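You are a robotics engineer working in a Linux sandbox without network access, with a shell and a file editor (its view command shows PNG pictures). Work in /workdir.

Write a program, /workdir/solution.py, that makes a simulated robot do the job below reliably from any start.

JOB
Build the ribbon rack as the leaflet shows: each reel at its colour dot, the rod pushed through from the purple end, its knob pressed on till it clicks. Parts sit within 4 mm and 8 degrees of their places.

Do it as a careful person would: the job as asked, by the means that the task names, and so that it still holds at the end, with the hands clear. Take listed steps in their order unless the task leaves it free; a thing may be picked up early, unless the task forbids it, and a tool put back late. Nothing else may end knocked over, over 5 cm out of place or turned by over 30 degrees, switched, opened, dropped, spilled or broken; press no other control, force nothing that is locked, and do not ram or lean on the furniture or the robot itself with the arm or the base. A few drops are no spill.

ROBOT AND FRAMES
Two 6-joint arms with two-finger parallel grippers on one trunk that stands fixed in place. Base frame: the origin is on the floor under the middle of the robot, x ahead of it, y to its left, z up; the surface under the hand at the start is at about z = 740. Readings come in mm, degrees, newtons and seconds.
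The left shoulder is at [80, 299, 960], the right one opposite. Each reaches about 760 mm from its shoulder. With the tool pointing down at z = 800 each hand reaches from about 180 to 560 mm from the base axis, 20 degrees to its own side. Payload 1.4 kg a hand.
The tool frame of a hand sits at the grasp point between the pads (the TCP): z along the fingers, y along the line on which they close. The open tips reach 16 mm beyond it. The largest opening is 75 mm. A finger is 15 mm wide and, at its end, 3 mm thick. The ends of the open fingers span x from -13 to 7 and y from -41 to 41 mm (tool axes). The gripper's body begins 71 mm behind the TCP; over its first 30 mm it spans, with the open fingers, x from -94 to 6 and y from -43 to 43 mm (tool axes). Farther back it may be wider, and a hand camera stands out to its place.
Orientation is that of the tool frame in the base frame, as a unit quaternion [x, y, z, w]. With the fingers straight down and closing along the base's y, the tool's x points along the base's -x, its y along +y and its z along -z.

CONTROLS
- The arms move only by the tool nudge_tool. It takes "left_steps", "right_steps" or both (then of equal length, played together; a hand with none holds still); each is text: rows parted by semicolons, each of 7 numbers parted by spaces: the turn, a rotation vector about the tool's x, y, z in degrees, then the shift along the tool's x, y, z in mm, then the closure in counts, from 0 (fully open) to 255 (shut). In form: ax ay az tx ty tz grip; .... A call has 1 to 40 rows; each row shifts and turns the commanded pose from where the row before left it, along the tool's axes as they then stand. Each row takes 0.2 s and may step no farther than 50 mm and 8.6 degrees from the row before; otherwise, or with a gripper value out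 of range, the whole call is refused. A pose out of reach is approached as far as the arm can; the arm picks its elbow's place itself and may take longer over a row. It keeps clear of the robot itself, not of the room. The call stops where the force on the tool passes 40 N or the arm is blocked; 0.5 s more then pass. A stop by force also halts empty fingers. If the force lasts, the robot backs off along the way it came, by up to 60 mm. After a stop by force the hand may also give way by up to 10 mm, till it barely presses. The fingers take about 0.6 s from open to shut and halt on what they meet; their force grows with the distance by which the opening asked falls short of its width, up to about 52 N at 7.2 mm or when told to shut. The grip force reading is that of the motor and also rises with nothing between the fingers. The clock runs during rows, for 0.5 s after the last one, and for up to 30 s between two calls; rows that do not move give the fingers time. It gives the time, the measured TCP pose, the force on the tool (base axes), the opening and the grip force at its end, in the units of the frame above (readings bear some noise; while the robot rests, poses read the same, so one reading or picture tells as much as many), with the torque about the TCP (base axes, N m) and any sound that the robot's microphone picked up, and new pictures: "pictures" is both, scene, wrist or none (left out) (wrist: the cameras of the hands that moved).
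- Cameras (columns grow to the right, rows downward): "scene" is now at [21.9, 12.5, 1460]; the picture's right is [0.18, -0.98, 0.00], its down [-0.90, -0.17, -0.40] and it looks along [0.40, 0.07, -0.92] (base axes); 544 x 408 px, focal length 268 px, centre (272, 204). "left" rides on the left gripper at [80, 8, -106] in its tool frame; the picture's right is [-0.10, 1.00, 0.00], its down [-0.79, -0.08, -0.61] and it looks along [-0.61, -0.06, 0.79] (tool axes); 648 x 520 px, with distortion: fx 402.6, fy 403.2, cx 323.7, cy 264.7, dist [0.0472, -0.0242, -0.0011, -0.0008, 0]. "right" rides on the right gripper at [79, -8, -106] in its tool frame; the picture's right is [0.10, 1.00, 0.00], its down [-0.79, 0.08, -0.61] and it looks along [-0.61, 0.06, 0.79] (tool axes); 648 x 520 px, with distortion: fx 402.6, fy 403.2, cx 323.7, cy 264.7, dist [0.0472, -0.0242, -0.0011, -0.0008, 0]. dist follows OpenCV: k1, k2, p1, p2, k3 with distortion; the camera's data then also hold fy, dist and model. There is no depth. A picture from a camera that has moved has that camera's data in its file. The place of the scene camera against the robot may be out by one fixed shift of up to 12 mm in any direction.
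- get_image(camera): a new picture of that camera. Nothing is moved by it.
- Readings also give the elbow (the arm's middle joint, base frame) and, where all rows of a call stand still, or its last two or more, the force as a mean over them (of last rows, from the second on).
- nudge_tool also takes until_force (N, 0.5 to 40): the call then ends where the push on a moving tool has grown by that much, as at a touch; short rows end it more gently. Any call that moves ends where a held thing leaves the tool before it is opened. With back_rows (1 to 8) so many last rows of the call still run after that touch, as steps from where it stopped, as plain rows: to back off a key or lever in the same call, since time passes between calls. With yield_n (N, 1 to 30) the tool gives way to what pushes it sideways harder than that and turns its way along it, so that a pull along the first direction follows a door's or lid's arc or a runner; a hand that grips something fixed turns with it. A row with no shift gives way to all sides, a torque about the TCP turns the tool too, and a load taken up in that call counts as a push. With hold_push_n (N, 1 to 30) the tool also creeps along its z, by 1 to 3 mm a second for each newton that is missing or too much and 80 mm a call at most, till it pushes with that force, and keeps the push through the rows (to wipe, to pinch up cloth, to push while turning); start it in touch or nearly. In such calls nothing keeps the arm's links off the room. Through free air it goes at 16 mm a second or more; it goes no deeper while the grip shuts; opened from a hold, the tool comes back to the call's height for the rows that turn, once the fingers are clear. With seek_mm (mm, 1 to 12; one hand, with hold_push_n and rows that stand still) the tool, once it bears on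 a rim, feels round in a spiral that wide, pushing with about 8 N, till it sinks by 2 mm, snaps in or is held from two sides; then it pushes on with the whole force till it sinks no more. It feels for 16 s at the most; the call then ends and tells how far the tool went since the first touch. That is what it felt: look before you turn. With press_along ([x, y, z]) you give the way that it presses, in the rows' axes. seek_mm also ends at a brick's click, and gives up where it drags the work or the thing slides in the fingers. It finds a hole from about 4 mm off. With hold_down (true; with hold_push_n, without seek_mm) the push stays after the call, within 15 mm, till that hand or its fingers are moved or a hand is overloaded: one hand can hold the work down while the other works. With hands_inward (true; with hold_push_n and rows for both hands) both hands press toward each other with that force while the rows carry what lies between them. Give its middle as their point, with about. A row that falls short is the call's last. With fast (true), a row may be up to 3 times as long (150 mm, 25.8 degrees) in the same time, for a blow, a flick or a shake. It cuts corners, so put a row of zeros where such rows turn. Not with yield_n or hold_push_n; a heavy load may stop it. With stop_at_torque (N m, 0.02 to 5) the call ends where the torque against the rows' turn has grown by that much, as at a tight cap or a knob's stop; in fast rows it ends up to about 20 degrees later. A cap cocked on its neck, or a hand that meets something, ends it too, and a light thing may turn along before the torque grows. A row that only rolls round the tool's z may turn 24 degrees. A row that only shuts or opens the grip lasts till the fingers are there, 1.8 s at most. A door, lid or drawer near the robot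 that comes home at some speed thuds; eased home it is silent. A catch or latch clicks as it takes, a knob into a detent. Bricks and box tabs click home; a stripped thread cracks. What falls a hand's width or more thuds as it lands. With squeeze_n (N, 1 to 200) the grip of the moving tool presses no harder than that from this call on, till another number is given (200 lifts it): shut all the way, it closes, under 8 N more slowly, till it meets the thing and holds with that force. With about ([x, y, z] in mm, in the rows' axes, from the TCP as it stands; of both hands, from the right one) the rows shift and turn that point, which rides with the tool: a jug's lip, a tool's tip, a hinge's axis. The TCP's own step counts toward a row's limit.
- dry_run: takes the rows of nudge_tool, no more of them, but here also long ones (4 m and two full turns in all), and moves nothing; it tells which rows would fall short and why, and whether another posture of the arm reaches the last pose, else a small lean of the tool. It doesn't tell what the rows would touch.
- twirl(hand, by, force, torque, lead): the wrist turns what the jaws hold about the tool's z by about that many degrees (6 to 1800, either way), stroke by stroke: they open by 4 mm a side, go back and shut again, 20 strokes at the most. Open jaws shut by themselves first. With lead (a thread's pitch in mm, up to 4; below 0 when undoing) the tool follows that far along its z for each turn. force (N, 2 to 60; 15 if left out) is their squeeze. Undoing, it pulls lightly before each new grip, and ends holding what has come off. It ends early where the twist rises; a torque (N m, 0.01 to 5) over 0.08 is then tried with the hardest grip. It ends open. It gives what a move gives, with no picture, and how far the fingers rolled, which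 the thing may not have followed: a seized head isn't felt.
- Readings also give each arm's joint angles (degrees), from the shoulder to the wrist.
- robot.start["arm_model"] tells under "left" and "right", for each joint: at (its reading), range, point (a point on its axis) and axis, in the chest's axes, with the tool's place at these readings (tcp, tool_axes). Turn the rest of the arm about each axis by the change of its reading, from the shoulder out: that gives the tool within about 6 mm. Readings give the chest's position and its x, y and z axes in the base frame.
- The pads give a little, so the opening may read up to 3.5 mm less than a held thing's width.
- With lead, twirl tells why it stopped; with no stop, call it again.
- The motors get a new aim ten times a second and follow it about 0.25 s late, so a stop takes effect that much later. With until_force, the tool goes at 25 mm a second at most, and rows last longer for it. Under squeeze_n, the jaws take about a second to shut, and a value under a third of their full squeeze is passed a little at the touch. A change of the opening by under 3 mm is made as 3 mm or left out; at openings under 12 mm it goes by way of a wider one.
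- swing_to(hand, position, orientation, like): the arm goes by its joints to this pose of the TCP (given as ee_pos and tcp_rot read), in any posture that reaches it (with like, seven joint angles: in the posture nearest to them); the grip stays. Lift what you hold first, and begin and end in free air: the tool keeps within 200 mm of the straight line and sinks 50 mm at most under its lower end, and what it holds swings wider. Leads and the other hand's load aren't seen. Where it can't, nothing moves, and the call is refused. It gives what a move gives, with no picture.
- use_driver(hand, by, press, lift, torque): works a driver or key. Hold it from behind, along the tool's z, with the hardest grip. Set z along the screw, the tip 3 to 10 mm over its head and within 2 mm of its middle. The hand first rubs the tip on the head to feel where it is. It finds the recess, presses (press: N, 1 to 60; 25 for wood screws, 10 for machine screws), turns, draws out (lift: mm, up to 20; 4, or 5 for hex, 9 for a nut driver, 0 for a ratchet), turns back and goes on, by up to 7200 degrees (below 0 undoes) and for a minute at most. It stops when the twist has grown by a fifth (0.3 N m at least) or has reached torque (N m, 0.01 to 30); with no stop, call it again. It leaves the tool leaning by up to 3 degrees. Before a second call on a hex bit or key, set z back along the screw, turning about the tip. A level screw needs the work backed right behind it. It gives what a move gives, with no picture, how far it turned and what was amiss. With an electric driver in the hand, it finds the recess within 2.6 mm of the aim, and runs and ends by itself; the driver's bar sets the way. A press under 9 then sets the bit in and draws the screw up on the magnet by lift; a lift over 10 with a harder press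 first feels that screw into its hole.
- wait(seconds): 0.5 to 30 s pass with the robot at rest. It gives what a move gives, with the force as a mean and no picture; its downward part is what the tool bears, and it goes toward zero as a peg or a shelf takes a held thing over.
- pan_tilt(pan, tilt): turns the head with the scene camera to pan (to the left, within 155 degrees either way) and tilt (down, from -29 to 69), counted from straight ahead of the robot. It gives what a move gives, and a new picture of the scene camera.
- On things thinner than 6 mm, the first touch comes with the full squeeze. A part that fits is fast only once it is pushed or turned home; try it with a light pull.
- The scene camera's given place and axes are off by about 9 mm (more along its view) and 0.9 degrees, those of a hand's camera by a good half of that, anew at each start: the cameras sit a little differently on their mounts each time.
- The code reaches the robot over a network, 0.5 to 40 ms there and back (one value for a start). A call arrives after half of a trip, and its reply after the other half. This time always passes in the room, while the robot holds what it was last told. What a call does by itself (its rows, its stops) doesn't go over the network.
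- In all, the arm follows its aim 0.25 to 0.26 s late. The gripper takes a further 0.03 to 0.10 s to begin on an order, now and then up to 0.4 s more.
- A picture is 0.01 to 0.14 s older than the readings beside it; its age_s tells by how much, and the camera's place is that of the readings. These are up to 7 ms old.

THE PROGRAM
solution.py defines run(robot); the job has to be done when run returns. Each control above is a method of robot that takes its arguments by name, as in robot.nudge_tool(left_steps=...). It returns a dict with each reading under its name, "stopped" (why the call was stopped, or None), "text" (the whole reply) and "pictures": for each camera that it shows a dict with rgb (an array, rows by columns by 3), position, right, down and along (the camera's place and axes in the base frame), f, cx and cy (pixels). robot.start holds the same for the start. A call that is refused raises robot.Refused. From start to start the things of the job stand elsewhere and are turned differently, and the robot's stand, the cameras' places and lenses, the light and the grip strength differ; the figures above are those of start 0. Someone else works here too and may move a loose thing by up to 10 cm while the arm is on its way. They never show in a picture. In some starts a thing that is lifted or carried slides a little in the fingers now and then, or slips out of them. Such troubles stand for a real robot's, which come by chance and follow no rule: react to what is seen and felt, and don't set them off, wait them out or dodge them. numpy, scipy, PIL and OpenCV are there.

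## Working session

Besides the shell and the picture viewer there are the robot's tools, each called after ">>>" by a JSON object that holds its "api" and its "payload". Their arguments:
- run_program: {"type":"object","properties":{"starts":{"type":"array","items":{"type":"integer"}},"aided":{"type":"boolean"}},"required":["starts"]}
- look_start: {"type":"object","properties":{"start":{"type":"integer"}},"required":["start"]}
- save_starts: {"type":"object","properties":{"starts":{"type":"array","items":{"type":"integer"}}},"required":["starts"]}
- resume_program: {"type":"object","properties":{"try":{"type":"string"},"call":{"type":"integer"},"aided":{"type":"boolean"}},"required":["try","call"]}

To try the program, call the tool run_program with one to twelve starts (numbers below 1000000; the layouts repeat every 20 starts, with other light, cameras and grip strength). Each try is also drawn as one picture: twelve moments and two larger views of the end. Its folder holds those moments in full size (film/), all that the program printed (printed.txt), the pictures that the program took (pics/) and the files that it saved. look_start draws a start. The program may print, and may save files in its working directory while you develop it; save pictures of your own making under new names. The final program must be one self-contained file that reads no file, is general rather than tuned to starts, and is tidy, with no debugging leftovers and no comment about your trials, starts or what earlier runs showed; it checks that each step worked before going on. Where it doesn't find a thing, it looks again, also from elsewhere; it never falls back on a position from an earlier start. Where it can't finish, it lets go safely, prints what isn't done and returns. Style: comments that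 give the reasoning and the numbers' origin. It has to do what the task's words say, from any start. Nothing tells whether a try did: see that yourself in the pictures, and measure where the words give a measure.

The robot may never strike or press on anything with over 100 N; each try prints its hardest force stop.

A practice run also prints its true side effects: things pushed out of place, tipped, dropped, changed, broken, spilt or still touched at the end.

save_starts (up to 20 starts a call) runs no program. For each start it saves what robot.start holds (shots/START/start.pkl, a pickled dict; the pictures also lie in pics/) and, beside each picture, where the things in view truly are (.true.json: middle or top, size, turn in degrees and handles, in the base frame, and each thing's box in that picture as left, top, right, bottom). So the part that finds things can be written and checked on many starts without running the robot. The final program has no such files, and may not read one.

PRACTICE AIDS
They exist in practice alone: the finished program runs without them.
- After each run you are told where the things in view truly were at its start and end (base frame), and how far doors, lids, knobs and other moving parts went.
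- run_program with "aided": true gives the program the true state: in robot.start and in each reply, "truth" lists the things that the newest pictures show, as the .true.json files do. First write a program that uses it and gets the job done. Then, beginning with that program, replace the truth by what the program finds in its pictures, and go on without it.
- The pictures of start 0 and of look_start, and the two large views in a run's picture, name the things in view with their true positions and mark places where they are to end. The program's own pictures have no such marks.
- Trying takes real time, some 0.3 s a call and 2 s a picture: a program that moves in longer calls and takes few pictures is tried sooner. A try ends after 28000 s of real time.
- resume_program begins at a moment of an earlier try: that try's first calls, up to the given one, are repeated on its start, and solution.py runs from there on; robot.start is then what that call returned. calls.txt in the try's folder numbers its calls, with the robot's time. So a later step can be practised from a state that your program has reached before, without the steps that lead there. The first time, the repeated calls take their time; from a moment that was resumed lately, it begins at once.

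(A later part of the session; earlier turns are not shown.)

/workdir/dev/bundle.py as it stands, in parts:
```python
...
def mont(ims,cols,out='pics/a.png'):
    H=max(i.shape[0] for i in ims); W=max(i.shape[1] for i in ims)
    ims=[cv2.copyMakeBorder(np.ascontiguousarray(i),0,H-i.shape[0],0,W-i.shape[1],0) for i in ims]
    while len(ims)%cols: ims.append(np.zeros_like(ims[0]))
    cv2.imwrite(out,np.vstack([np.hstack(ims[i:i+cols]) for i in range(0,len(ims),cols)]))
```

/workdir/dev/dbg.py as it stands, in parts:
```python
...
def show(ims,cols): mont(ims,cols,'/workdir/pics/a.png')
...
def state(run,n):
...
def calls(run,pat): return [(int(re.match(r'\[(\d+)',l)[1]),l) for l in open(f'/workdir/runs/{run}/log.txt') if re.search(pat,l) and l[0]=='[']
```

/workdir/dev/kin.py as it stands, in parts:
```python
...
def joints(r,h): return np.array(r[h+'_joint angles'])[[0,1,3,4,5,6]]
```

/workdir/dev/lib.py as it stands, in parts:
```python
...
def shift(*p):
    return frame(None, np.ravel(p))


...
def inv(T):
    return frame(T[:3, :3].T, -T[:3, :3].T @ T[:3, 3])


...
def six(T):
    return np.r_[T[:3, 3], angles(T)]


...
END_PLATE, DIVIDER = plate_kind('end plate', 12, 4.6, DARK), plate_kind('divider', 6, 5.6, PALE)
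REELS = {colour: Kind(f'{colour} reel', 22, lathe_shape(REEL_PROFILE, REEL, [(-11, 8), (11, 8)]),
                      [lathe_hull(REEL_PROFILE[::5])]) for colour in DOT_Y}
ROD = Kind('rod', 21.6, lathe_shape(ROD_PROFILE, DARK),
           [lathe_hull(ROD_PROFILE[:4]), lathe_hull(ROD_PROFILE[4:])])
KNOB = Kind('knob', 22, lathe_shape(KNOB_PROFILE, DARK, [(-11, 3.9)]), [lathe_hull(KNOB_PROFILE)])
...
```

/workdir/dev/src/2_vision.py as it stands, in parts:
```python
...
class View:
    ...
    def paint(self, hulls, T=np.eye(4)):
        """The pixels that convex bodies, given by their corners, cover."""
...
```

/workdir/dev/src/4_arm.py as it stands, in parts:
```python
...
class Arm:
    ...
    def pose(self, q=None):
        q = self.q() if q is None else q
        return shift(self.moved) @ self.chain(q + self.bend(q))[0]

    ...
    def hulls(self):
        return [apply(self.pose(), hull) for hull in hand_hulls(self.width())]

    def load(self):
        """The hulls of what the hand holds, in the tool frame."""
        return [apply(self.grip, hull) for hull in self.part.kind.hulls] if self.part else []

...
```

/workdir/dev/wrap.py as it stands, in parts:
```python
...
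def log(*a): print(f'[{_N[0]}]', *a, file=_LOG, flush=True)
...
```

```bash
cd /workdir
dev/py <<'P'
J=pickle.load(open('runs/020_start23/joints.pkl','rb'))
j=state('020_start23',567)
for e in J:
    if 565<=e['n']<=577: print(e['n'],e['side'],six(inv(j.base)@e['T'])[:3],e['W'],e['q']-e['aims'][-1],len(e['aims']))
print(six(inv(j.base)@state('020_start23',574).left.pose()))
P
grep -E "^\[?(56[5-9]|57[0-9])" runs/020_start23/calls.txt | cut -c1-200 | head -20; dev/v.py 020_start23 2 1 566 578r 579r 580r
```

```text
565 left [122.96 171.75  21.64] [3.3  0.8  0.4  0.03 0.03 0.  ] [-0.35  0.88  1.03 -0.53 -0.04 -0.2 ] 5
567 left [143.18 160.91  44.86] [-0.1  -1.    0.1  -0.04  0.   -0.02] [-0.46  0.7   0.42 -0.14 -0.55 -0.69] 3
568 left [135.49 161.46  32.32] [ 1.1   0.2  -0.5   0.01  0.02 -0.03] [-0.23  0.88 -0.97  0.71 -0.12 -0.41] 3
569 left [135.57 160.64   9.4 ] [-0.5   0.3   0.5  -0.04  0.04  0.  ] [-0.11 -1.17  0.64 -0.29 -0.53  0.22] 5
570 left [135.02 160.95   7.06] [ 1.   -0.3   0.2   0.01  0.01  0.01] [-0.22  0.13 -0.14  0.43 -0.73 -0.14] 2
571 left [135.71 161.11   3.67] [ 2.9  -0.3   0.4   0.02  0.02  0.02] [-0.13  0.16  1.12 -0.63 -0.51 -0.13] 2
572 left [133.64 160.4    2.02] [ 1.6  -0.4   0.4   0.04  0.02  0.05] [ 0.37  0.16  1.07 -0.7   0.47  0.3 ] 2
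573 left [136.71 161.85  10.85] [-1.3  -0.1   0.2   0.03  0.   -0.03] [ 0.07 -0.28  0.65 -0.37 -0.42 -0.  ] 2
574 left [135.54 161.79  11.11] [ 0.8  -0.2   0.5   0.01  0.03  0.  ] [ 0.06 -0.19  0.42  0.12 -0.47  0.02] 2
575 left [134.26 161.58  31.57] [-0.6  -0.4  -0.9   0.01 -0.01  0.02] [ 0.06  0.7   1.26 -0.75 -0.14 -0.05] 5
576 left [147.84 159.29 102.81] [-2.4  -0.4  -0.8  -0.02 -0.11 -0.01] [ 0.07 -1.29  1.26 -4.32 -0.13  0.03] 6
577 left [ 10.31 146.5   95.76] [ 1.6   0.6  -0.3   0.05  0.01  0.02] [-0.67  4.2  -5.06  2.36 -0.52 -0.18] 9
[135.54 161.79  11.11 105.19 108.69 -32.63]
565 762.8 s nudge_tool
566 763.1 s get_image
567 765.0 s nudge_tool
568 766.5 s nudge_tool
569 768.4 s nudge_tool
570 769.8 s nudge_tool
571 771.1 s nudge_tool
572 772.5 s nudge_tool
573 773.8 s nudge_tool
574 775.3 s nudge_tool
575 777.4 s nudge_tool
576 779.8 s nudge_tool
577 782.2 s nudge_tool
578 782.5 s get_image
579 783.1 s get_image
```

View /workdir/pics/a.png

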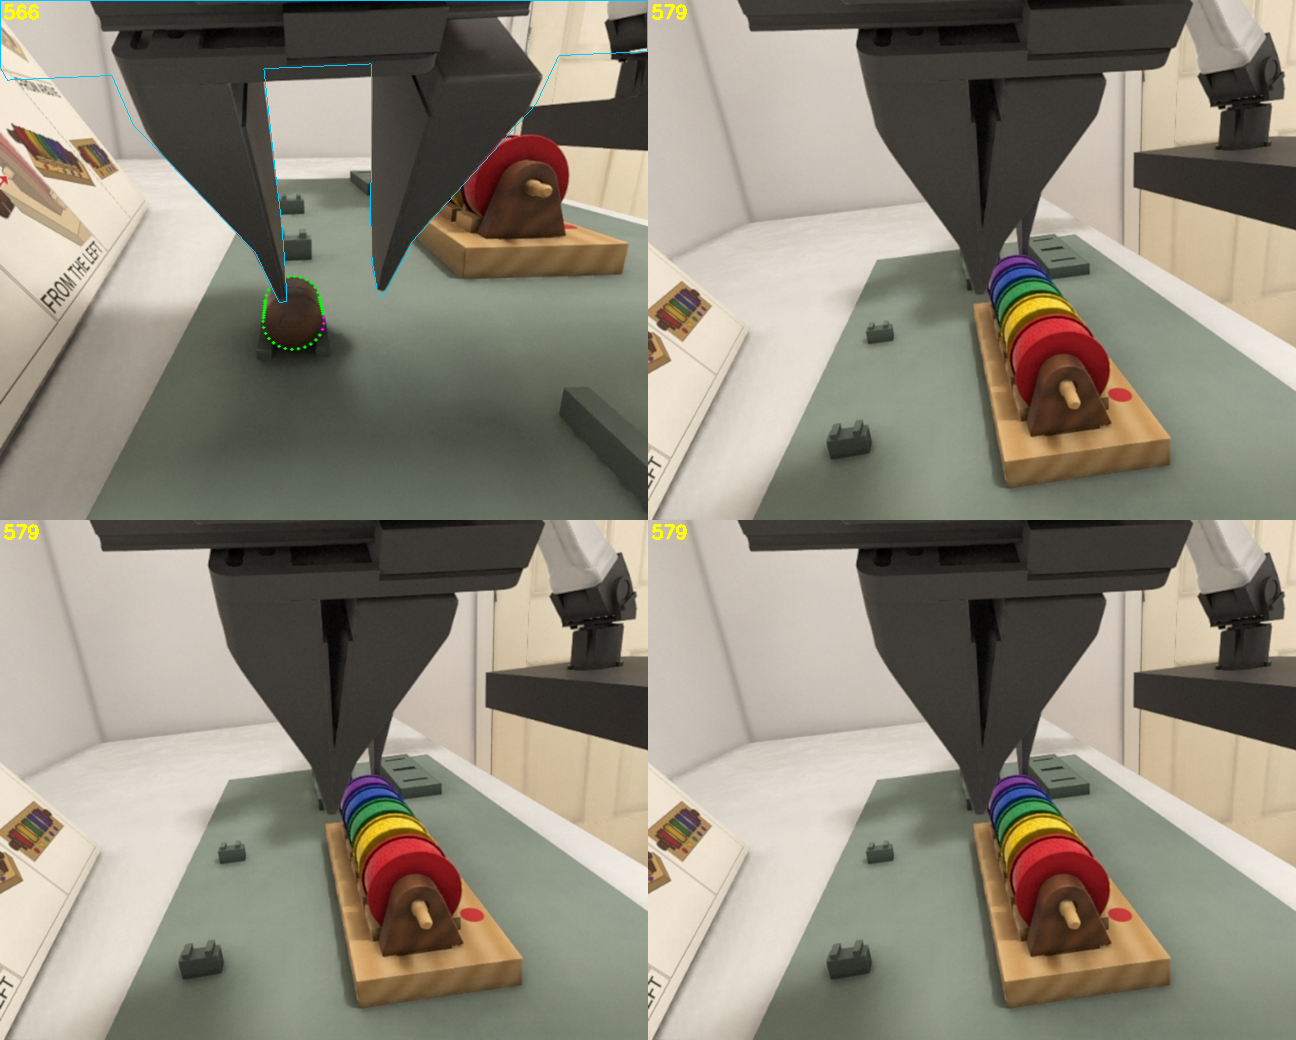

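```bash
cd /workdir; ls runs/020_start37/pics | head -80 | tr '\n' ' '; echo; sed -n '/^\[107\]/,/^\[135\]/p' runs/020_start37/log.txt | cut -c1-200
```

```text
000_left.json 000_left.png 000_right.json 000_right.png 000_scene.json 000_scene.png 004_left.json 004_left.png 006_left.json 006_left.png 009_left.json 009_left.png 011_left.json 011_left.png 014_left.json 014_left.png 016_left.json 016_left.png 019_left.json 019_left.png 021_left.json 021_left.png 025_right.json 025_right.png 028_right.json 028_right.png 030_right.json 030_right.png 033_right.json 033_right.png 035_right.json 035_right.png 038_right.json 038_right.png 040_right.json 040_right.png 043_right.json 043_right.png 045_right.json 045_right.png 049_left.json 049_left.png 051_left.json 051_left.png 056_right.json 056_right.png 069_left.json 069_left.png 070_right.json 070_right.png 077_right.json 077_right.png 081_right.json 081_right.png 087_right.json 087_right.png 098_left.json 098_left.png 110_right.json 110_right.png 111_left.json 111_left.png 118_left.json 118_left.png 121_left.json 121_left.png 126_left.json 126_left.png 136_right.json 136_right.png 143_scene.json 143_scene.png 144_left.json 144_left.png 147_left.json 147_left.png 149_right.json 149_right.png 152_right.json 152_right.png 
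[107] PLATE 5 0
[112]     T new end plate [362. 165. 780.] -89.0 0
[112]   refine end plate [-1.71 -2.47 -2.22 -0.07  0.01 -0.41] 75 0.85 [0.45 0.18 1.13 0.26 0.47 0.56]
[115]   took end plate 11.7 [0.63 0.5  0.65 0.05 0.18 0.07]
[117]   >> nudge_tool stopped in row 4 (right hand): the held thing left the tool; the commanded pose is now the measured one stopped in row 4 (right hand): the held thing left the tool; the commanded
[117] FAILED Trouble('stopped in row 4 (right hand): the held thing left the tool; the commanded pose is now the measured one') 
[118]     T new end plate [ 373. -220.  784.] -90.0 14
[130] PLATE 1 None
[133]   refine divider [-0.66  0.08 -0.72  0.07 -0.03 -0.3 ] 67 0.87 [0.83 0.21 1.68 0.25 0.49 0.46]
[137]   took divider 5.7 [ 0.09 -0.14 -1.42 -0.08  0.07 -0.01]
[143]     T held rack divider [1.4  0.54 3.2 ] -89.0 1
[144]     T held rack divider [0.4  0.54 3.2 ] -89.0 1
[144]    base [-2.18  0.31 -0.09 -0.17  0.15  0.31] 251 0.97 [0.19 0.2  0.32 0.2  0.25 0.13]
[144]    base [ 1.66 -1.12  1.13 -0.13  0.03 -0.38] 290 0.97 [0.15 0.52 0.7  0.21 0.3  0.12]
[144]   grip divider [0.11 0.02 1.75 0.01 0.46 0.  ] 85 0.85  85
[150]     T held rack divider [2.12 1.22 2.49] -89.0 1
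[150]    base [-0.94 -0.49 -1.08  0.    0.3  -0.06] 276 1.0 [0.08 0.07 0.17 0.17 0.22 0.08]
[152]     T held rack divider [1.44 0.43 3.  ] -89.0 1
[152]    base [ 0.44  0.12 -0.18 -0.03 -0.11  0.05] 268 1.0 [0.08 0.07 0.15 0.16 0.2  0.08]
[155]   tap True (np.float64(0.0), np.float64(0.0)) [-0.3  -0.57  0.  ] [ 5.11  0.02 -0.4  -0.61] -> [-0.52 -0.66 -6.94] [-0.3  0.3  0.4]
[157]     T held rack divider [2.05 0.18 3.09] -89.0 1
[157]    base [-0.06  0.49 -0.14  0.02 -0.09  0.02] 250 0.99 [0.08 0.07 0.13 0.14 0.2  0.08]
[157]   home [-0.05  0.28  0.71 -0.3   0.28 -0.13] [2.  0.6 5.5]
[166]     T new rack divider [363.  39. 780.] -89.0 0
[166]    base [ 1.69  0.43  1.72  0.19 -0.09 -0.31] 281 1.0 [0.08 0.08 0.16 0.15 0.23 0.07]
[170]   took divider 5.7 [-0.14 -0.06  1.02 -0.02 -0.06 -0.65]
[176]     T held rack divider [-0.78 -0.34  1.82] -89.0 1
[177]     T held rack divider [-0.78 -0.34  1.82] -89.0 1
[177]    base [ 1.    0.49  0.78  0.05 -0.17  0.23] 201 0.98 [0.2  0.22 0.33 0.22 0.26 0.14]
[177]    base [ 0.67  0.82 -0.29 -0.2  -0.04  0.02] 204 0.9 [0.29 0.65 0.92 0.31 0.38 0.2 ]
[177]   grip divider [-0.46 -0.17  1.59 -0.06  0.27  0.05] 92 0.94  92
[183]     T held rack divider [ 0.2   0.31 -0.47] -89.0 0
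[183]    base [-0.46 -0.58  0.29 -0.21  0.04 -0.04] 266 1.0 [0.08 0.08 0.17 0.13 0.2  0.07]
[185]     T held rack divider [ 0.12 -0.02  1.09] -89.0 0
[185]    base [-0.1   0.46 -1.06  0.07 -0.   -0.04] 250 1.0 [0.08 0.09 0.15 0.13 0.2  0.08]
[192]   tap True (np.float64(0.0), np.float64(0.0)) [-0.62  0.12  0.  ] [ 5.16 -0.11 -0.34  0.62] -> [-1.1   0.46 -7.32] [-0.3  0.8  0.7]
[194]     T held rack divider [-0.54 -0.29  1.16] -89.0 0
[194]    base [ 0.46 -0.16 -0.42  0.04 -0.02  0.06] 212 0.98 [0.09 0.08 0.14 0.15 0.21 0.09]
[194]   home [-0.44  0.11  1.11  0.18  0.41  0.18] [1.8 0.  8.7]
[198] PLATE 2 None
[203]     T new rack divider [361. 132. 780.] -89.0 0
[203]   refine divider [ 0.   -2.14 -0.64 -0.03  0.02 -0.16] 72 0.94 [0.82 0.22 1.6  0.25 0.48 0.48]
[207]   took divider 5.7 [-0.33 -0.02 -0.42 -0.02  0.05 -0.05]
[213]     T held rack divider [0.64 0.17 1.93] -89.0 0
[214]     T held rack divider [0.64 0.17 1.93] -89.0 0
[214]    base [-2.22  0.14  0.43  0.    0.25  0.25] 228 0.98 [0.2  0.2  0.34 0.25 0.25 0.15]
[214]    base [ 1.64 -1.32  0.93 -0.2  -0.02 -0.35] 249 0.98 [0.15 0.61 0.79 0.22 0.36 0.14]
[214]   grip divider [-0.74 -0.02  0.62  0.01  0.59  0.02] 93 0.89  93
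[220]     T held rack divider [2.31 0.85 2.35] -89.0 1
[220]    base [-0.69 -0.25 -0.93 -0.01  0.17  0.02] 244 1.0 [0.09 0.07 0.18 0.18 0.22 0.09]
[223]     T held rack divider [1.37 1.18 2.86] -89.0 0
[223]    base [ 0.4  -0.38 -0.57 -0.12 -0.1   0.03] 243 1.0 [0.08 0.07 0.16 0.17 0.21 0.08]
[225]   tap True (np.float64(0.0), np.float64(0.0)) [-0.23  0.06  0.  ] [ 4.86  0.49 -0.31  0.43] -> [-0.64 -0.19 -5.31] [-0.7 -0.2  0.6]
[227]     T held rack divider [ 1.71 -0.2   2.93] -89.0 0
[227]    base [-0.21  0.62  0.02  0.08  0.03 -0.11] 224 1.0 [0.09 0.07 0.15 0.16 0.2  0.09]
[227]   home [ 0.41 -0.01  0.71  0.1  -0.03  0.22] [ 0.8 -0.2  4.3]
[236]    base [ 1.53  0.25  1.33  0.06 -0.15 -0.15] 258 1.0 [0.08 0.08 0.17 0.15 0.23 0.07]
[240]   took divider 5.7 [-0.1  -0.21  0.35 -0.09  0.4  -0.68]
[246]     T held rack divider [ 0.15 -0.36  1.16] -88.0 1
[247]     T held rack divider [ 0.15 -0.36  1.16] -88.0 1
[247]    base [ 1.21  1.1   0.71  0.16 -0.22  0.21] 182 0.98 [0.21 0.24 0.35 0.23 0.26 0.14]
[247]    base [ 0.63  0.12 -0.05 -0.25  0.01  0.02] 194 0.92 [0.28 0.63 0.87 0.32 0.38 0.2 ]
[247]   grip divider [ 0.75 -0.13  1.39 -0.03 -0.15  0.04] 86 0.87  86
[253]     T held rack divider [ 0.75  0.77 -0.06] -89.0 1
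[253]    base [-1.06 -0.96  0.06 -0.26  0.14  0.03] 263 1.0 [0.08 0.08 0.16 0.12 0.2  0.07]
[256]     T held rack divider [0.9  0.32 0.71] -88.0 0
[256]    base [ 0.07 -0.06 -0.64 -0.02  0.05  0.04] 265 0.99 [0.08 0.08 0.14 0.12 0.19 0.07]
[263]   tap True (np.float64(0.0), np.float64(0.0)) [ 0.12 -0.31  0.  ] [ 3.78 -0.1  -0.08  0.14] -> [-0.9   0.39 -6.47] [-0.5  0.4 -0.4]
[265]     T held rack divider [0.36 0.44 1.2 ] -88.0 1
[265]    base [ 0.43 -0.15 -0.26 -0.06 -0.08 -0.03] 238 0.99 [0.07 0.08 0.12 0.11 0.18 0.06]
[265]   home [-0.24  0.05  1.11  0.23  0.42 -0.02] [ 0.7 -0.3  7.5]
[269] PLATE 3 5
[274]     T new rack divider [362. 102. 780.] -88.0 0
[274]   refine divider [-2.24 -1.12 -0.67  0.03  0.01 -0.69] 65 0.84 [0.78 0.19 1.51 0.25 0.49 0.47]
[277]   took divider 5.7 [ 0.34 -0.23  0.64 -0.04 -0.13  0.16]
[283]     T held rack divider [ 1.93 -0.03 -0.58] -89.0 0
[284]     T held rack divider [ 1.93 -0.03 -0.58] -89.0 0
[284]    base [-1.87  1.14  0.31  0.08  0.17  0.19] 200 0.99 [0.23 0.19 0.35 0.29 0.25 0.18]
[284]    base [ 1.33 -1.56  0.71 -0.13  0.05 -0.24] 213 0.99 [0.15 0.64 0.8  0.22 0.4  0.15]
[284]   grip divider [ 0.42 -0.04 -1.58  0.01  0.17  0.03] 100 0.93  100
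[290]     T held rack divider [1.47 0.08 1.14] -88.0 0
[290]    base [ 0.54 -0.64 -0.53  0.19  0.08  0.02] 232 1.0 [0.09 0.08 0.16 0.14 0.2  0.08]
[294]     T held rack divider [2.   1.02 2.34] -89.0 0
[294]    base [-0.18 -0.46 -1.19 -0.16 -0.07  0.08] 230 0.97 [0.09 0.08 0.16 0.14 0.2  0.08]
[300]   tap True (np.float64(0.0), np.float64(0.0)) [0.16 0.09 0.  ] [ 4.74  0.23 -0.58  0.38] -> [-0.03 -0.06 -5.59] [-0.2  0.5  0.5]
[302]     T held rack divider [1.75 0.01 3.07] -88.0 0
[302]    base [-0.42  0.45 -0.37 -0.04 -0.03 -0.03] 215 1.0 [0.08 0.08 0.16 0.14 0.19 0.08]
[302]   home [-0.38  0.06  1.06  0.23  0.08  0.36] [0.9 0.7 7.7]
[306] PLATE 4 0
[310]     T new rack divider [362.  71. 780.] -88.0 0
[310]   refine divider [-1.65 -2.4  -1.17  0.01 -0.02 -0.42] 66 0.86 [0.9  0.23 1.85 0.25 0.49 0.52]
[313]   took divider 5.7 [ 1.16  0.12  2.33  0.16 -0.24  0.06]
[319]     T held rack divider [0.75 0.05 0.43] -89.0 0
[320]     T held rack divider [0.75 0.05 0.43] -89.0 0
[320]    base [-0.45  0.63  1.99  0.06  0.07  0.05] 173 0.99 [0.23 0.21 0.39 0.32 0.26 0.2 ]
[320]    base [ 2.3  -1.88  1.03 -0.21 -0.03 -0.41] 190 0.98 [0.17 0.62 0.78 0.22 0.36 0.15]
[320]   grip divider [-0.51 -0.04 -1.11  0.01  0.5   0.02] 83 0.81  83
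[326]     T held rack divider [ 1.42  1.02 -0.74] -88.0 1
[326]    base [ 0.49 -0.97 -0.67 -0.04 -0.05 -0.02] 209 0.99 [0.09 0.08 0.2  0.18 0.23 0.09]
[329]     T held rack divider [ 2.28  0.65 -0.19] -89.0 1
[329]    base [-0.49 -0.01 -1.   -0.04  0.07 -0.  ] 196 0.99 [0.09 0.08 0.18 0.17 0.21 0.08]
[337]   tap True (np.float64(0.0), np.float64(0.0)) [-0.01  0.17  0.  ] [ 5.74  0.7  -0.31  0.79] -> [0.93 1.29 2.28] [-0.3 -1.6  5.9]
[339]     T held rack divider [ 1.81  0.99 -0.8 ] -88.0 1
[339]    base [ 0.54  0.17  0.99  0.01 -0.11  0.02] 204 1.0 [0.09 0.08 0.17 0.16 0.21 0.08]
[352]   tap False (np.float64(0.0), np.float64(0.0)) [-0.24 -0.66  0.  ] [ 5.16  0.34 -0.15  0.7 ] -> [-1.06 -0.95 -3.1 ] [-1.  -0.5  0.6]
[354]     T held rack divider [ 1.91  0.29 -0.03] -88.0 1
[354]    base [-0.34  0.18 -0.92  0.02  0.06 -0.08] 175 0.99 [0.1  0.08 0.18 0.17 0.21 0.09]
[354]   home [-0.09 -0.2   3.83  0.12  0.13  0.25] [1.9 0.9 5.6]
[356]     T held rack divider [ 2.43 -0.31  0.22] -88.0 1
[356]    base [-0.35  0.57 -0.28  0.02 -0.03  0.04] 174 1.0 [0.1  0.08 0.18 0.17 0.21 0.09]
[356]   home [-0.23 -0.12  3.87  0.29 -0.04  0.1 ] [0.7 0.1 9.3]
[358]     T held rack divider [ 1.98  0.31 -1.44] -88.0 1
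[358]    base [-0.26 -0.26  1.62 -0.04 -0.01  0.07] 194 1.0 [0.09 0.08 0.18 0.17 0.21 0.09]
[361]   tap True (np.float64(-0.6), np.float64(0.0)) [-0.33 -0.15  0.  ] [ 5.96  0.56 -0.27 -0.08] -> [-0.86 -0.59 -3.59] [-0.7 -0.6  0.2]
[363]     T held rack divider [ 2.55 -0.27 -0.16] -89.0 1
[363]    base [-0.08  0.35 -1.21  0.1   0.07 -0.02] 177 1.0 [0.1  0.08 0.18 0.17 0.21 0.09]
[363]   home [-0.1  -0.27  3.88  0.11  0.06 -0.1 ] [ 0.7 -0.4  4.6]
[365]     T held rack divider [ 2.63 -0.41  0.18] -89.0 1
[365]    base [ 0.08  0.   -0.36 -0.05 -0.05 -0.01] 175 1.0 [0.1  0.08 0.19 0.17 0.21 0.09]
[365]   home [-0.22 -0.11  3.86  0.29 -0.03 -0.03] [ 1.6 -0.3  8.6]
[367]     T held rack divider [ 2.96 -0.05 -0.75] -89.0 1
[367]    base [-0.24 -0.14  1.51  0.08  0.06  0.04] 204 1.0 [0.09 0.08 0.18 0.17 0.21 0.08]
[380]   tap False (np.float64(0.6), np.float64(0.0)) [0.92 0.31 0.  ] [ 4.49  0.67 -0.59  0.75] -> [1.11 0.55 1.06] [-0.7 -1.2  3.3]
[382]     T held rack divider [ 2.39  0.01 -0.6 ] -88.0 2
[382]    base [ 0.14  0.28 -0.26 -0.   -0.03  0.03] 211 1.0 [0.09 0.08 0.18 0.17 0.21 0.08]
[386]   tap True (np.float64(0.0), np.float64(0.3)) [-0.29 -0.12  0.  ] [ 6.34  0.75 -0.63 -0.52] -> [-0.89 -0.64 -3.25] [0.  0.4 0.1]
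[388]     T held rack divider [ 2.62 -0.47 -0.17] -89.0 1
[388]    base [-0.19 -0.21 -1.   -0.03  0.02 -0.08] 174 1.0 [0.1  0.08 0.19 0.17 0.21 0.09]
[388]   home [ 0.12  0.06  4.    0.38 -0.23  0.09] [ 1.  -0.8  4.1]
[390]     T held rack divider [ 2.55 -0.59  0.3 ] -89.0 1
[390]    base [ 0.16  0.09 -0.42 -0.02 -0.02 -0.08] 174 1.0 [0.1  0.08 0.19 0.17 0.21 0.09]
[390]   home [ 0.09  0.08  3.94  0.36 -0.18  0.1 ] [ 0.7 -0.5  6.9]
[392]     T held rack divider [ 2.65 -0.39 -1.35] -89.0 1
[392]    base [-0.38 -0.16  1.66  0.    0.04  0.14] 208 0.99 [0.09 0.08 0.18 0.17 0.21 0.08]
[393]   tap True (np.float64(0.0), np.float64(-0.3)) [-0.29 -0.51  0.  ] [ 6.93  0.53 -0.4   0.08] -> [-0.54 -0.62 -3.65] [ 0.2 -0.8  0.4]
[395]     T held rack divider [ 3.04 -0.03  0.07] -89.0 1
[395]    base [ 0.05 -0.19 -1.36 -0.13 -0.11 -0.01] 178 0.99 [0.1  0.08 0.19 0.17 0.21 0.09]
[395]   home [-0.24 -0.2   3.76  0.18  0.22  0.07] [ 0.1 -0.4  5. ]
[397]     T held rack divider [ 2.9  -0.34  0.47] -89.0 1
[397]    base [ 0.31  0.24 -0.36  0.02 -0.02 -0.09] 178 0.99 [0.1  0.08 0.18 0.17 0.21 0.09]
[397]   home [-0.33 -0.11  3.74  0.22  0.25  0.09] [ 1.  -0.4  8.7]
[404]     T held rack divider [ 1.33  0.23 -1.92] -89.0 1
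[405]     T held rack divider [ 1.33  0.23 -1.92] -89.0 1
[405]    base [ 0.42  0.03  2.39  0.11  0.09 -0.19] 173 0.99 [0.23 0.21 0.39 0.32 0.26 0.2 ]
[405]    base [ 1.93 -2.29  0.35 -0.23 -0.03 -0.36] 186 0.98 [0.18 0.63 0.79 0.22 0.37 0.16]
[405]   grip divider [-0.08 -0.01 -2.36  0.02 -0.16  0.02] 94 0.89  94
[411]     T held rack divider [1.54 0.26 1.47] -89.0 1
[411]    base [ 0.38 -1.02 -1.13 -0.12 -0.08  0.15] 210 0.99 [0.09 0.08 0.2  0.19 0.23 0.09]
[414]     T held rack divider [ 2.05 -0.32  2.37] -89.0 1
[414]    base [-0.78  0.59 -0.35  0.12  0.15  0.01] 197 1.0 [0.09 0.08 0.18 0.17 0.21 0.09]
[416]   tap True (np.float64(0.0), np.float64(0.0)) [-0.17 -0.71  0.  ] [ 5.21  0.32 -0.35  0.  ] -> [-0.6  -1.04 -7.75] [0.5 0.3 1. ]
[418]     T held rack divider [1.39 0.21 1.71] -89.0 1
[418]    base [ 0.6   0.    0.26 -0.01 -0.18 -0.01] 176 0.99 [0.1  0.08 0.18 0.17 0.21 0.09]
[418]   home [-0.37 -0.26  1.41  0.13  0.05 -0.06] [1.7 2.1 2.5]
[422] REEL red
[427]   refine red reel [ 1.7   1.48 -1.11  0.06  0.   -0.31] 82 0.99 [0.37 0.13 0.87 0.24 0.01 0.3 ]
[430]   took red reel 21.6 [ 0.47  0.07  0.02  0.03 -0.11 -0.27]
[434]     T held ribbon reel [-0.35 -0.32  2.52] 160.0 90
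[434]    base [ 1.23  0.23  1.02  0.09  0.02 -0.41] 200 0.99 [0.1  0.13 0.3  0.2  0.28 0.08]
[434]   grip red reel [ 0.46 -0.1  -0.16  0.04 -0.   -0.01] 50 0.83  50
[437]     T held ribbon reel [-0.12 -0.14  3.03] 155.0 91
[437]    base [ 0.04 -0.4  -0.13 -0.06  0.02  0.05] 197 0.98 [0.1  0.13 0.29 0.2  0.28 0.08]
[439]     T held ribbon reel [-0.45  0.01  3.18] 155.0 91
[439]    base [ 0.54 -0.25  0.25 -0.04 -0.05 -0.01] 196 1.0 [0.1  0.12 0.27 0.19 0.26 0.08]
[441]   tap True (0, 0) [-0.46  0.07  0.  ] [ 4.64 -0.04 -0.17 -0.24] -> [-4.03  1.91 -8.72] [-0.2  0.5  0.6]
[443]     T held ribbon reel [-1.56  0.11  3.05] 170.0 90
[443]    base [ 0.72  0.61 -0.56  0.12 -0.16 -0.07] 144 1.0 [0.1  0.11 0.23 0.24 0.25 0.1 ]
[443]   home [-1.61  0.06  1.08 -0.07  0.69  0.28] [ 1.  -0.6  7.2]
[447] REEL yellow
[450]     T new ribbon reel [361. 149. 794.] -179.0 90
[450]   refine yellow reel [ 0.43  1.38 -1.37 -0.   -0.   -0.44] 82 0.96 [0.42 0.13 1.01 0.23 0.01 0.32]
[453]   took yellow reel 21.6 [ 1.47  0.12  0.64  0.07 -0.02  0.26]
[457]     T held ribbon reel [ 0.52 -0.11  2.87] 142.0 91
[457]    base [-1.55  0.31  0.16 -0.01  0.18  0.09] 204 1.0 [0.1  0.12 0.29 0.22 0.3  0.09]
```

```bash
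cd /workdir; ls runs/020_start37/pics | grep png | sed -n '26,44p' | tr '\n' ' '; python - <<'P'
import cv2,sys,numpy as np
sys.path.insert(0,'dev')
from bundle import mont
import glob
fs=sorted(glob.glob('runs/020_start37/pics/*.png'))
k=[i for i,f in enumerate(fs) if 'scene' in f][1]
ims=[]
for f in fs[k-1:k+1]+[f for f in fs[k+1:k+6] if 'right' in f][:2]:
    im=cv2.imread(f); im=im if 'scene' in f else im[::-1,::-1]; im=cv2.resize(im,(648,520)); cv2.putText(im,f[-14:],(3,18),0,.6,(0,255,255),2); ims.append(im)
mont(ims,2,'pics/a.png')
P
```

```text
077_right.png 081_right.png 087_right.png 098_left.png 110_right.png 111_left.png 118_left.png 121_left.png 126_left.png 136_right.png 143_scene.png 144_left.png 147_left.png 149_right.png 152_right.png 156_scene.png 159_right.png 170_left.png 171_right.png 
```

View /workdir/pics/a.png

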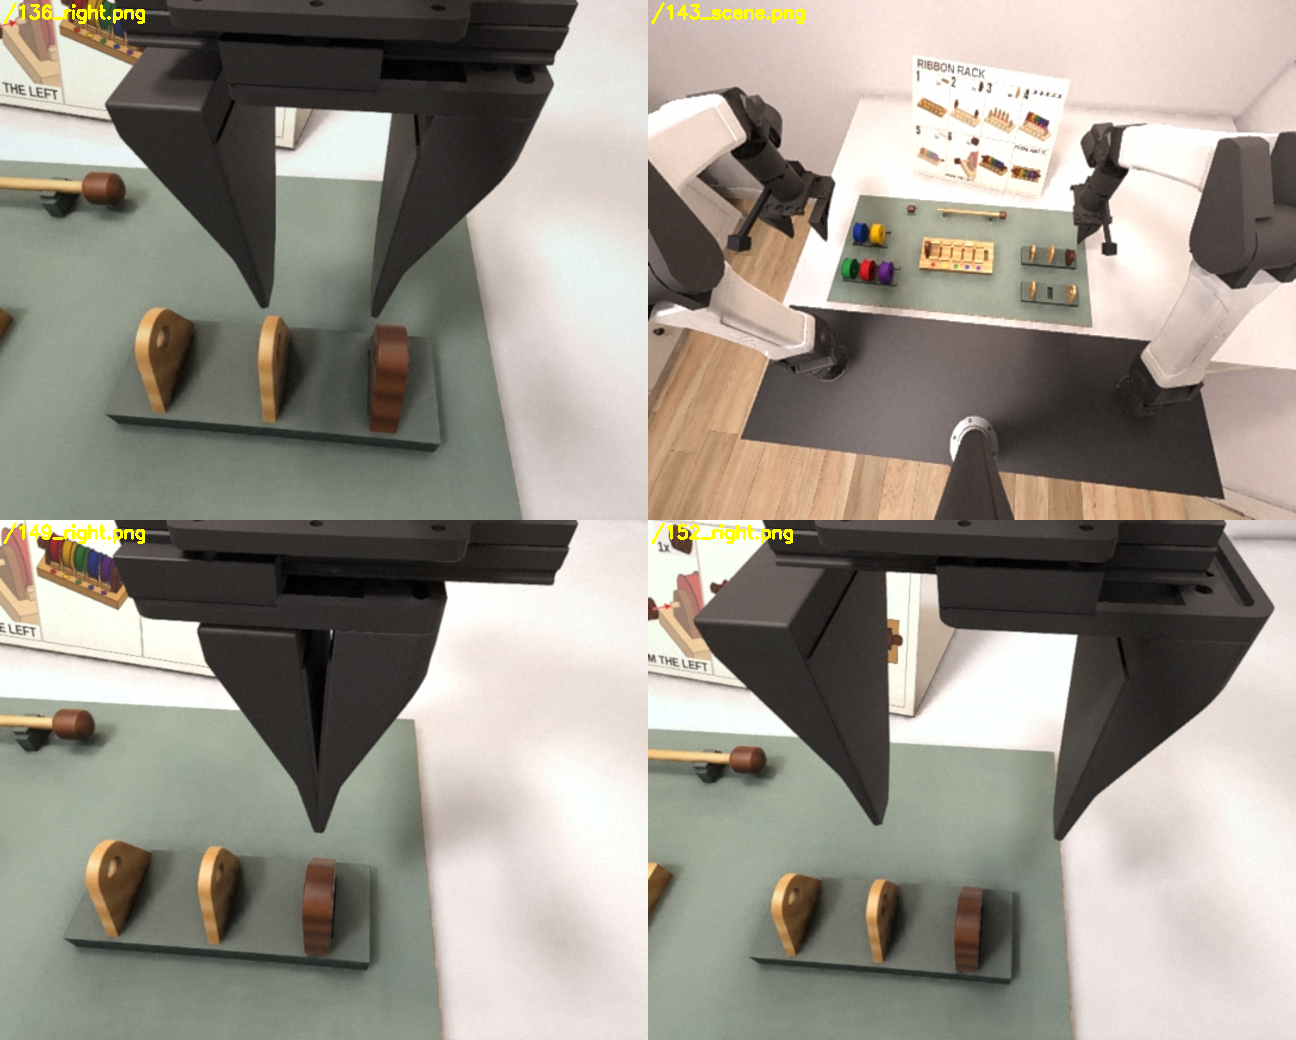

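```bash
cd /workdir; cat > /tmp/col.py <<'P'
from dbg import *
import os
lay={END_PLATE:[(-81,-255,764),(19,-305,764)],DIVIDER:[(-81,-205,764),(-81,-305,764),(19,-205,764),(19,-255,764)],ROD:[(134,-28,766)],KNOB:[(134,158,759)],
         REELS['purple']:[(-71,180,776)],REELS['red']:[(-71,230,776)],REELS['green']:[(-71,280,776)],REELS['yellow']:[(34,230,776)],REELS['blue']:[(34,280,776)]}
data={}
SV={}
for run in sorted(os.listdir('runs')):
    if run[:3] not in('019','020') or not os.path.exists(f'runs/{run}/views.pkl'): continue
    n0=calls(run,'true base')[0][0]; n1=calls(run,'PLATE')[0][0]
    V=[v for v in load(run).values() if n0<v.n<=n1]; j=state(run,n1); SV[run]=(V,j.base)
    for v in V:
        for k,ps in lay.items():
            for p in ps:
                T=j.base@shift(np.array(p)-[0,0,765.5])
                m=cv2.erode(v.paint(k.hulls[:1],T),np.ones((7,7),np.uint8))&v.free
                if m.sum()>100: data.setdefault(k.name,{}).setdefault(run,[]).append(v.rgb[m>0])
        for nm,p in(('board',(70,-140,748)),('board',(70,140,748)),('table',(0,-390,740)),('table',(0,360,740))):
            m=v.paint([np.array([[x,y,0] for x in(-15,15) for y in(-15,15)])],j.base@shift(np.array(p)-[0,0,765.5]))&v.free
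            if m.sum()>100: data.setdefault(nm,{}).setdefault(run,[]).append(v.rgb[m>0])
pickle.dump(SV,open('/tmp/sv.pkl','wb'))
for k,d in data.items():
    s=np.array([[np.percentile(f(np.vstack(c)),[10,50,90]) for f in(redness,yellowness,light)] for c in d.values()])
    print(f'{k:12}',len(d),*[f'{n}: p10min {s[:,i,0].min():.2f} med {s[:,i,1].min():.2f}..{s[:,i,1].max():.2f} p90max {s[:,i,2].max():.2f} |' for i,n in enumerate('ryl')])
ims=[np.ascontiguousarray(cv2.resize(v.rgb.astype(np.uint8),None,fx=.5,fy=.5,interpolation=cv2.INTER_AREA)[::-1,::-1,::-1]) for r in list(SV)[::2] for v in SV[r][0]]
show(ims,4)
P
cd /workdir; PYTHONPATH=dev python /tmp/col.py
```

```text
Traceback (most recent call last):
  File "/tmp/col.py", line 1, in <module>
    from dbg import *
  File "/workdir/dev/dbg.py", line 3, in <module>
    from lib import *
  File "/workdir/dev/lib.py", line 3, in <module>
    import cv2
ModuleNotFoundError: No module named 'cv2'
```

View /workdir/pics/a.png

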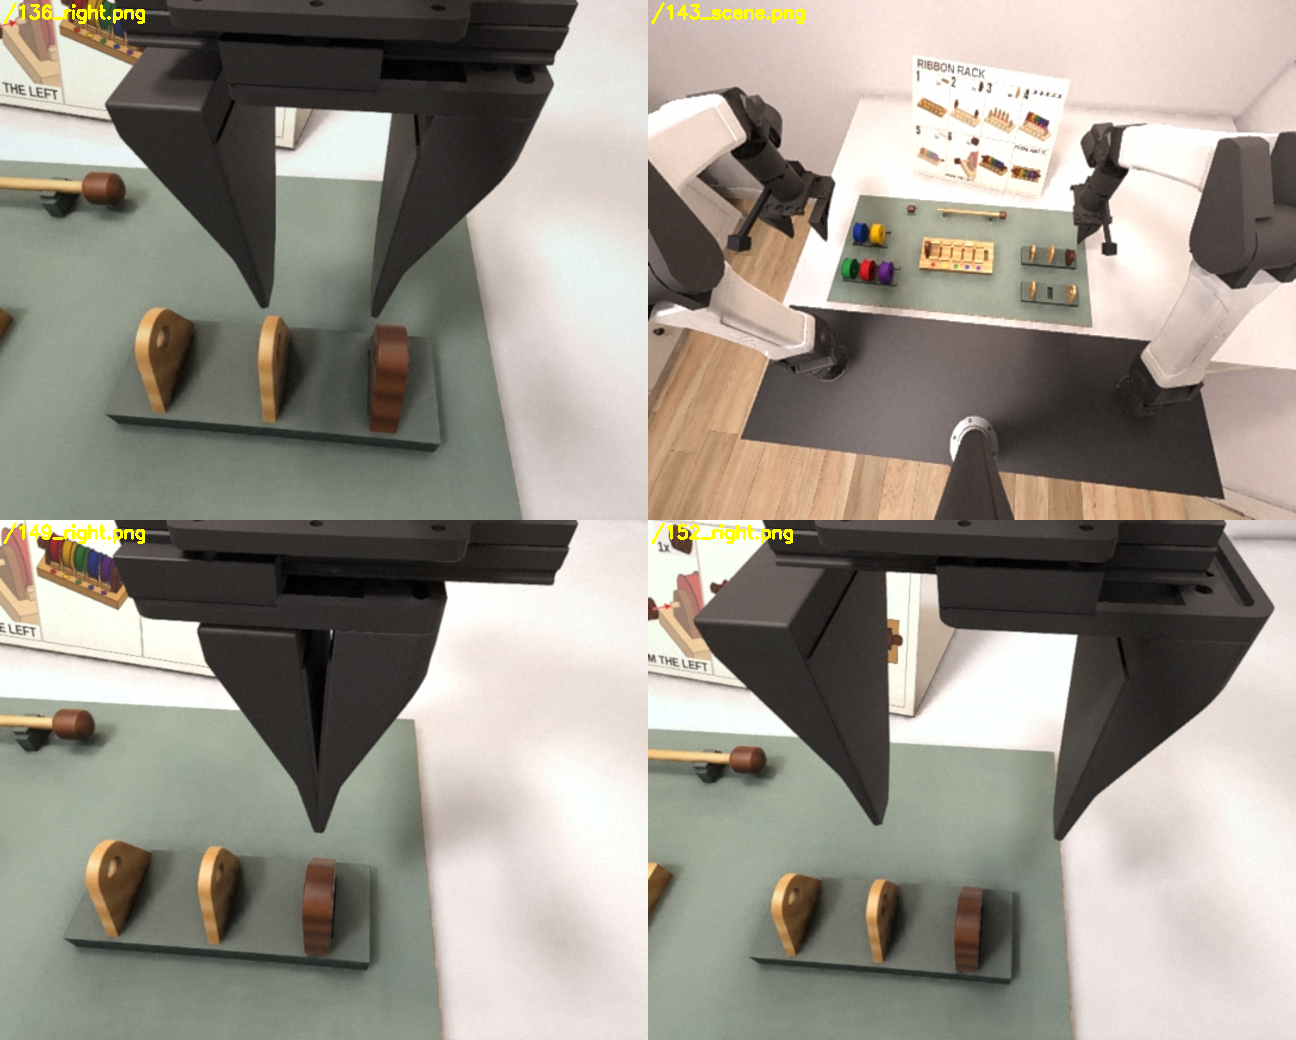

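```bash
cd /workdir; dev/py < /tmp/col.py && echo ok
```

```text
end plate    10 r: p10min 0.09 med 0.38..0.48 p90max 0.61 | y: p10min 0.14 med 0.24..0.42 p90max 0.59 | l: p10min 3.70 med 3.95..4.47 p90max 4.72 |
divider      10 r: p10min 0.00 med 0.18..0.30 p90max 0.36 | y: p10min 0.19 med 0.39..0.48 p90max 0.58 | l: p10min 4.14 med 4.63..5.05 p90max 5.47 |
board        10 r: p10min -0.10 med -0.09..0.00 p90max 0.02 | y: p10min 0.08 med 0.10..0.17 p90max 0.20 | l: p10min 4.33 med 4.64..4.97 p90max 5.14 |
table        10 r: p10min 0.00 med 0.02..0.08 p90max 0.10 | y: p10min 0.00 med 0.02..0.08 p90max 0.10 | l: p10min 5.17 med 5.32..5.47 p90max 5.54 |
rod          10 r: p10min -0.05 med 0.38..0.52 p90max 0.62 | y: p10min 0.15 med 0.29..0.49 p90max 0.63 | l: p10min 3.54 med 4.19..4.54 p90max 4.82 |
knob         10 r: p10min 0.09 med 0.36..0.45 p90max 0.52 | y: p10min 0.14 med 0.20..0.33 p90max 0.41 | l: p10min 3.50 med 4.15..4.41 p90max 4.81 |
purple reel  10 r: p10min 0.09 med 0.66..0.78 p90max 0.89 | y: p10min -1.12 med -0.97..-0.87 p90max -0.02 | l: p10min 3.65 med 4.04..4.28 p90max 4.44 |
red reel     10 r: p10min 0.32 med 1.53..1.67 p90max 1.98 | y: p10min -0.25 med -0.13..-0.03 p90max 0.15 | l: p10min 3.67 med 4.05..4.39 p90max 4.56 |
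green reel   10 r: p10min -1.19 med -0.99..-0.91 p90max -0.12 | y: p10min 0.18 med 0.62..0.72 p90max 0.80 | l: p10min 3.23 med 3.96..4.44 p90max 4.65 |
yellow reel  10 r: p10min 0.02 med 0.25..0.33 p90max 0.36 | y: p10min 0.59 med 1.82..2.18 p90max 2.91 | l: p10min 4.19 med 4.66..4.85 p90max 5.27 |
blue reel    10 r: p10min -0.71 med -0.50..-0.37 p90max 0.00 | y: p10min -0.95 med -0.79..-0.71 p90max 0.09 | l: p10min 3.32 med 3.88..4.40 p90max 4.69 |
ok
```

View /workdir/pics/a.png

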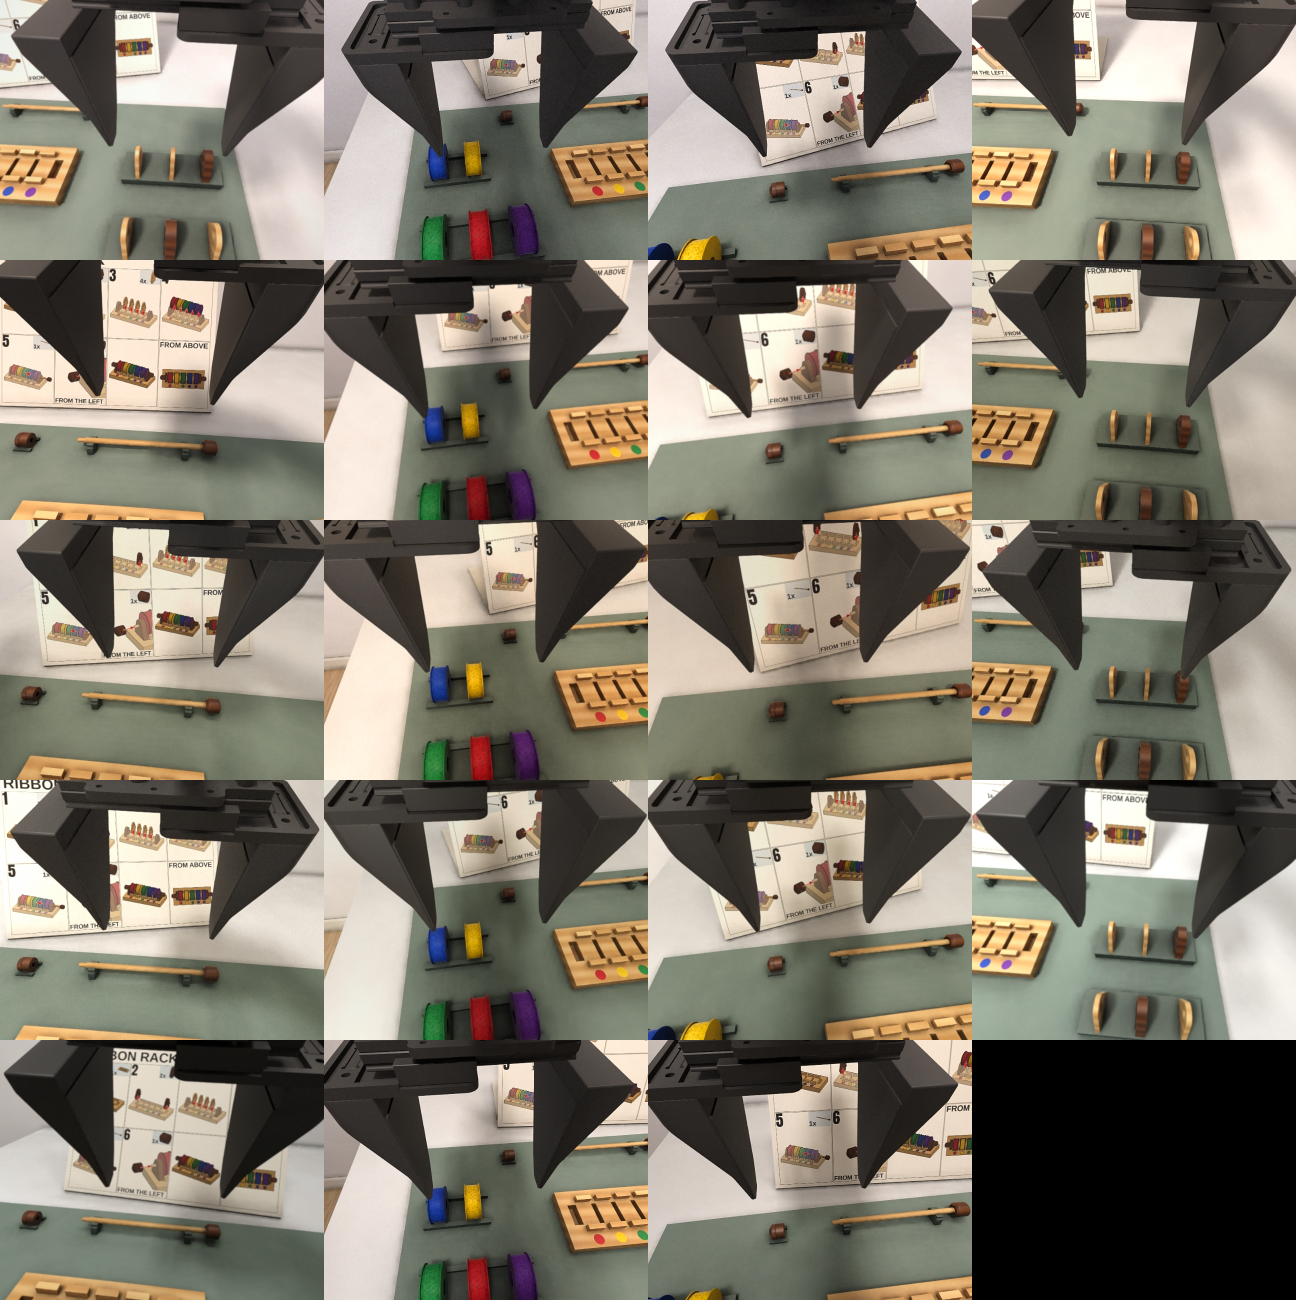

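```bash
cd /workdir; python - <<'P'
import re,glob,numpy as np
for f in sorted(glob.glob('runs/020_*/log.txt')+glob.glob('runs/019_*/log.txt')):
    ep=[];out=[]
    for l in open(f):
        m=re.match(r'\[(\d+)\]\s+took (.*?) [\d.]+ \[',l)
        if m: ep.append([m[1],m[2],[]])
        m=re.match(r'\[(\d+)\]\s+T held (.*?) \[(.*?)\] (\S+) (\S+)',l)
        if m and ep and m[2].split()[-1]==ep[-1][1].split()[-1]: ep[-1][2].append([*map(float,m[3].split()),float(m[5])])
    for n,k,d in ep:
        if not d: continue
        d=np.array(d); t=d[0,3] if 'plate' in k or 'div' in k else d[0,3]-90
        if abs(d[0,:3]).max()>3.4 or abs(t)>2 or abs(d[:,:3]-d[0,:3]).max()>3.5: out.append(f'{n} {k} first {d[0].round(1)} last {d[-1].round(1)}')
    print(f[5:17],len(ep),*out,sep=' | ')
P
```

```text
019_start2/l | 4 | 84 end plate first [ 0.3 -0.7  2.   0. ] last [ 1.1 -0.2  5.6  3. ]
019_start3/l | 4
019_start4/l | 1
019_start5/l | 12 | 141 divider first [-1.2  0.9  1.7  0. ] last [ 2.3 -0.5  5.2  3. ] | 268 divider first [-1.   0.4  1.3  0. ] last [ 2.6 -0.2  4.5  1. ] | 351 red reel first [ 0.4 -0.2  3.7 90. ] last [-1.1 -0.   3.7 90. ] | 445 purple reel first [ 1.1 -0.1  1.8 91. ] last [-1.6  1.6  7.9 91. ] | 482 rod first [-2.   2.8  0.1 90. ] last [ 2.5 -4.1 20.7 81. ]
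019_start6/l | 0
019_start7/l | 13 | 311 green reel first [ 0.  -1.4  3.6 90. ] last [-1.8 -0.3  4.9 91. ] | 399 rod first [ 1.4  4.   1.6 89. ] last [ 1.3 -3.  -0.5 90. ]
020_start22/ | 13 | 429 yellow reel first [-6.7  1.4 -3.3 90. ] last [-1.4 -1.4  3.6 89. ]
020_start23/ | 15 | 518 rod first [ 0.2  3.3  0.4 90. ] last [ 1.6 -3.3  0.7 90. ]
020_start26/ | 16 | 452 green reel first [ 0.6 -0.7  3.8 91. ] last [-1.5 -0.4  4.4 91. ] | 541 rod first [ 1.2  5.1  0.8 90. ] last [ 0.2 -0.8  1.2 90. ]
020_start31/ | 12 | 283 divider first [ 0.7 -0.8  4.1  0. ] last [1.9 0.3 3.5 0. ] | 445 red reel first [ 0.8 -0.9  5.2 90. ] last [-0.3 -1.   4.7 90. ]
020_start36/ | 17 | 552 rod first [ 0.4  1.7 -0.4 90. ] last [ 2.6 -2.6 -0.2 90. ] | 610 knob first [ 0.4  1.3  6.7 89. ] last [-0.3  1.2  1.  93. ]
020_start37/ | 11 | 277 divider first [ 1.9 -0.  -0.6  0. ] last [1.8 0.  3.1 0. ]
020_start48/ | 13 | 114 end plate first [-0.4 -0.1  0.6  0. ] last [-0.1 -0.3 -1.6  0. ] | 386 blue reel first [-0.  -0.2  3.7 89. ] last [-0.4 -0.8  2.4 89. ]
020_start59/ | 13 | 294 red reel first [ 1.  -0.7  3.7 90. ] last [ 0.6  0.2  4.1 90. ] | 411 purple reel first [ 0.  -0.1  3.8 90. ] last [ 0.8  0.7  3.8 90. ] | 439 rod first [-0.7  4.3  2.  90. ] last [ 0.7 -1.9  0.6 90. ]
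```

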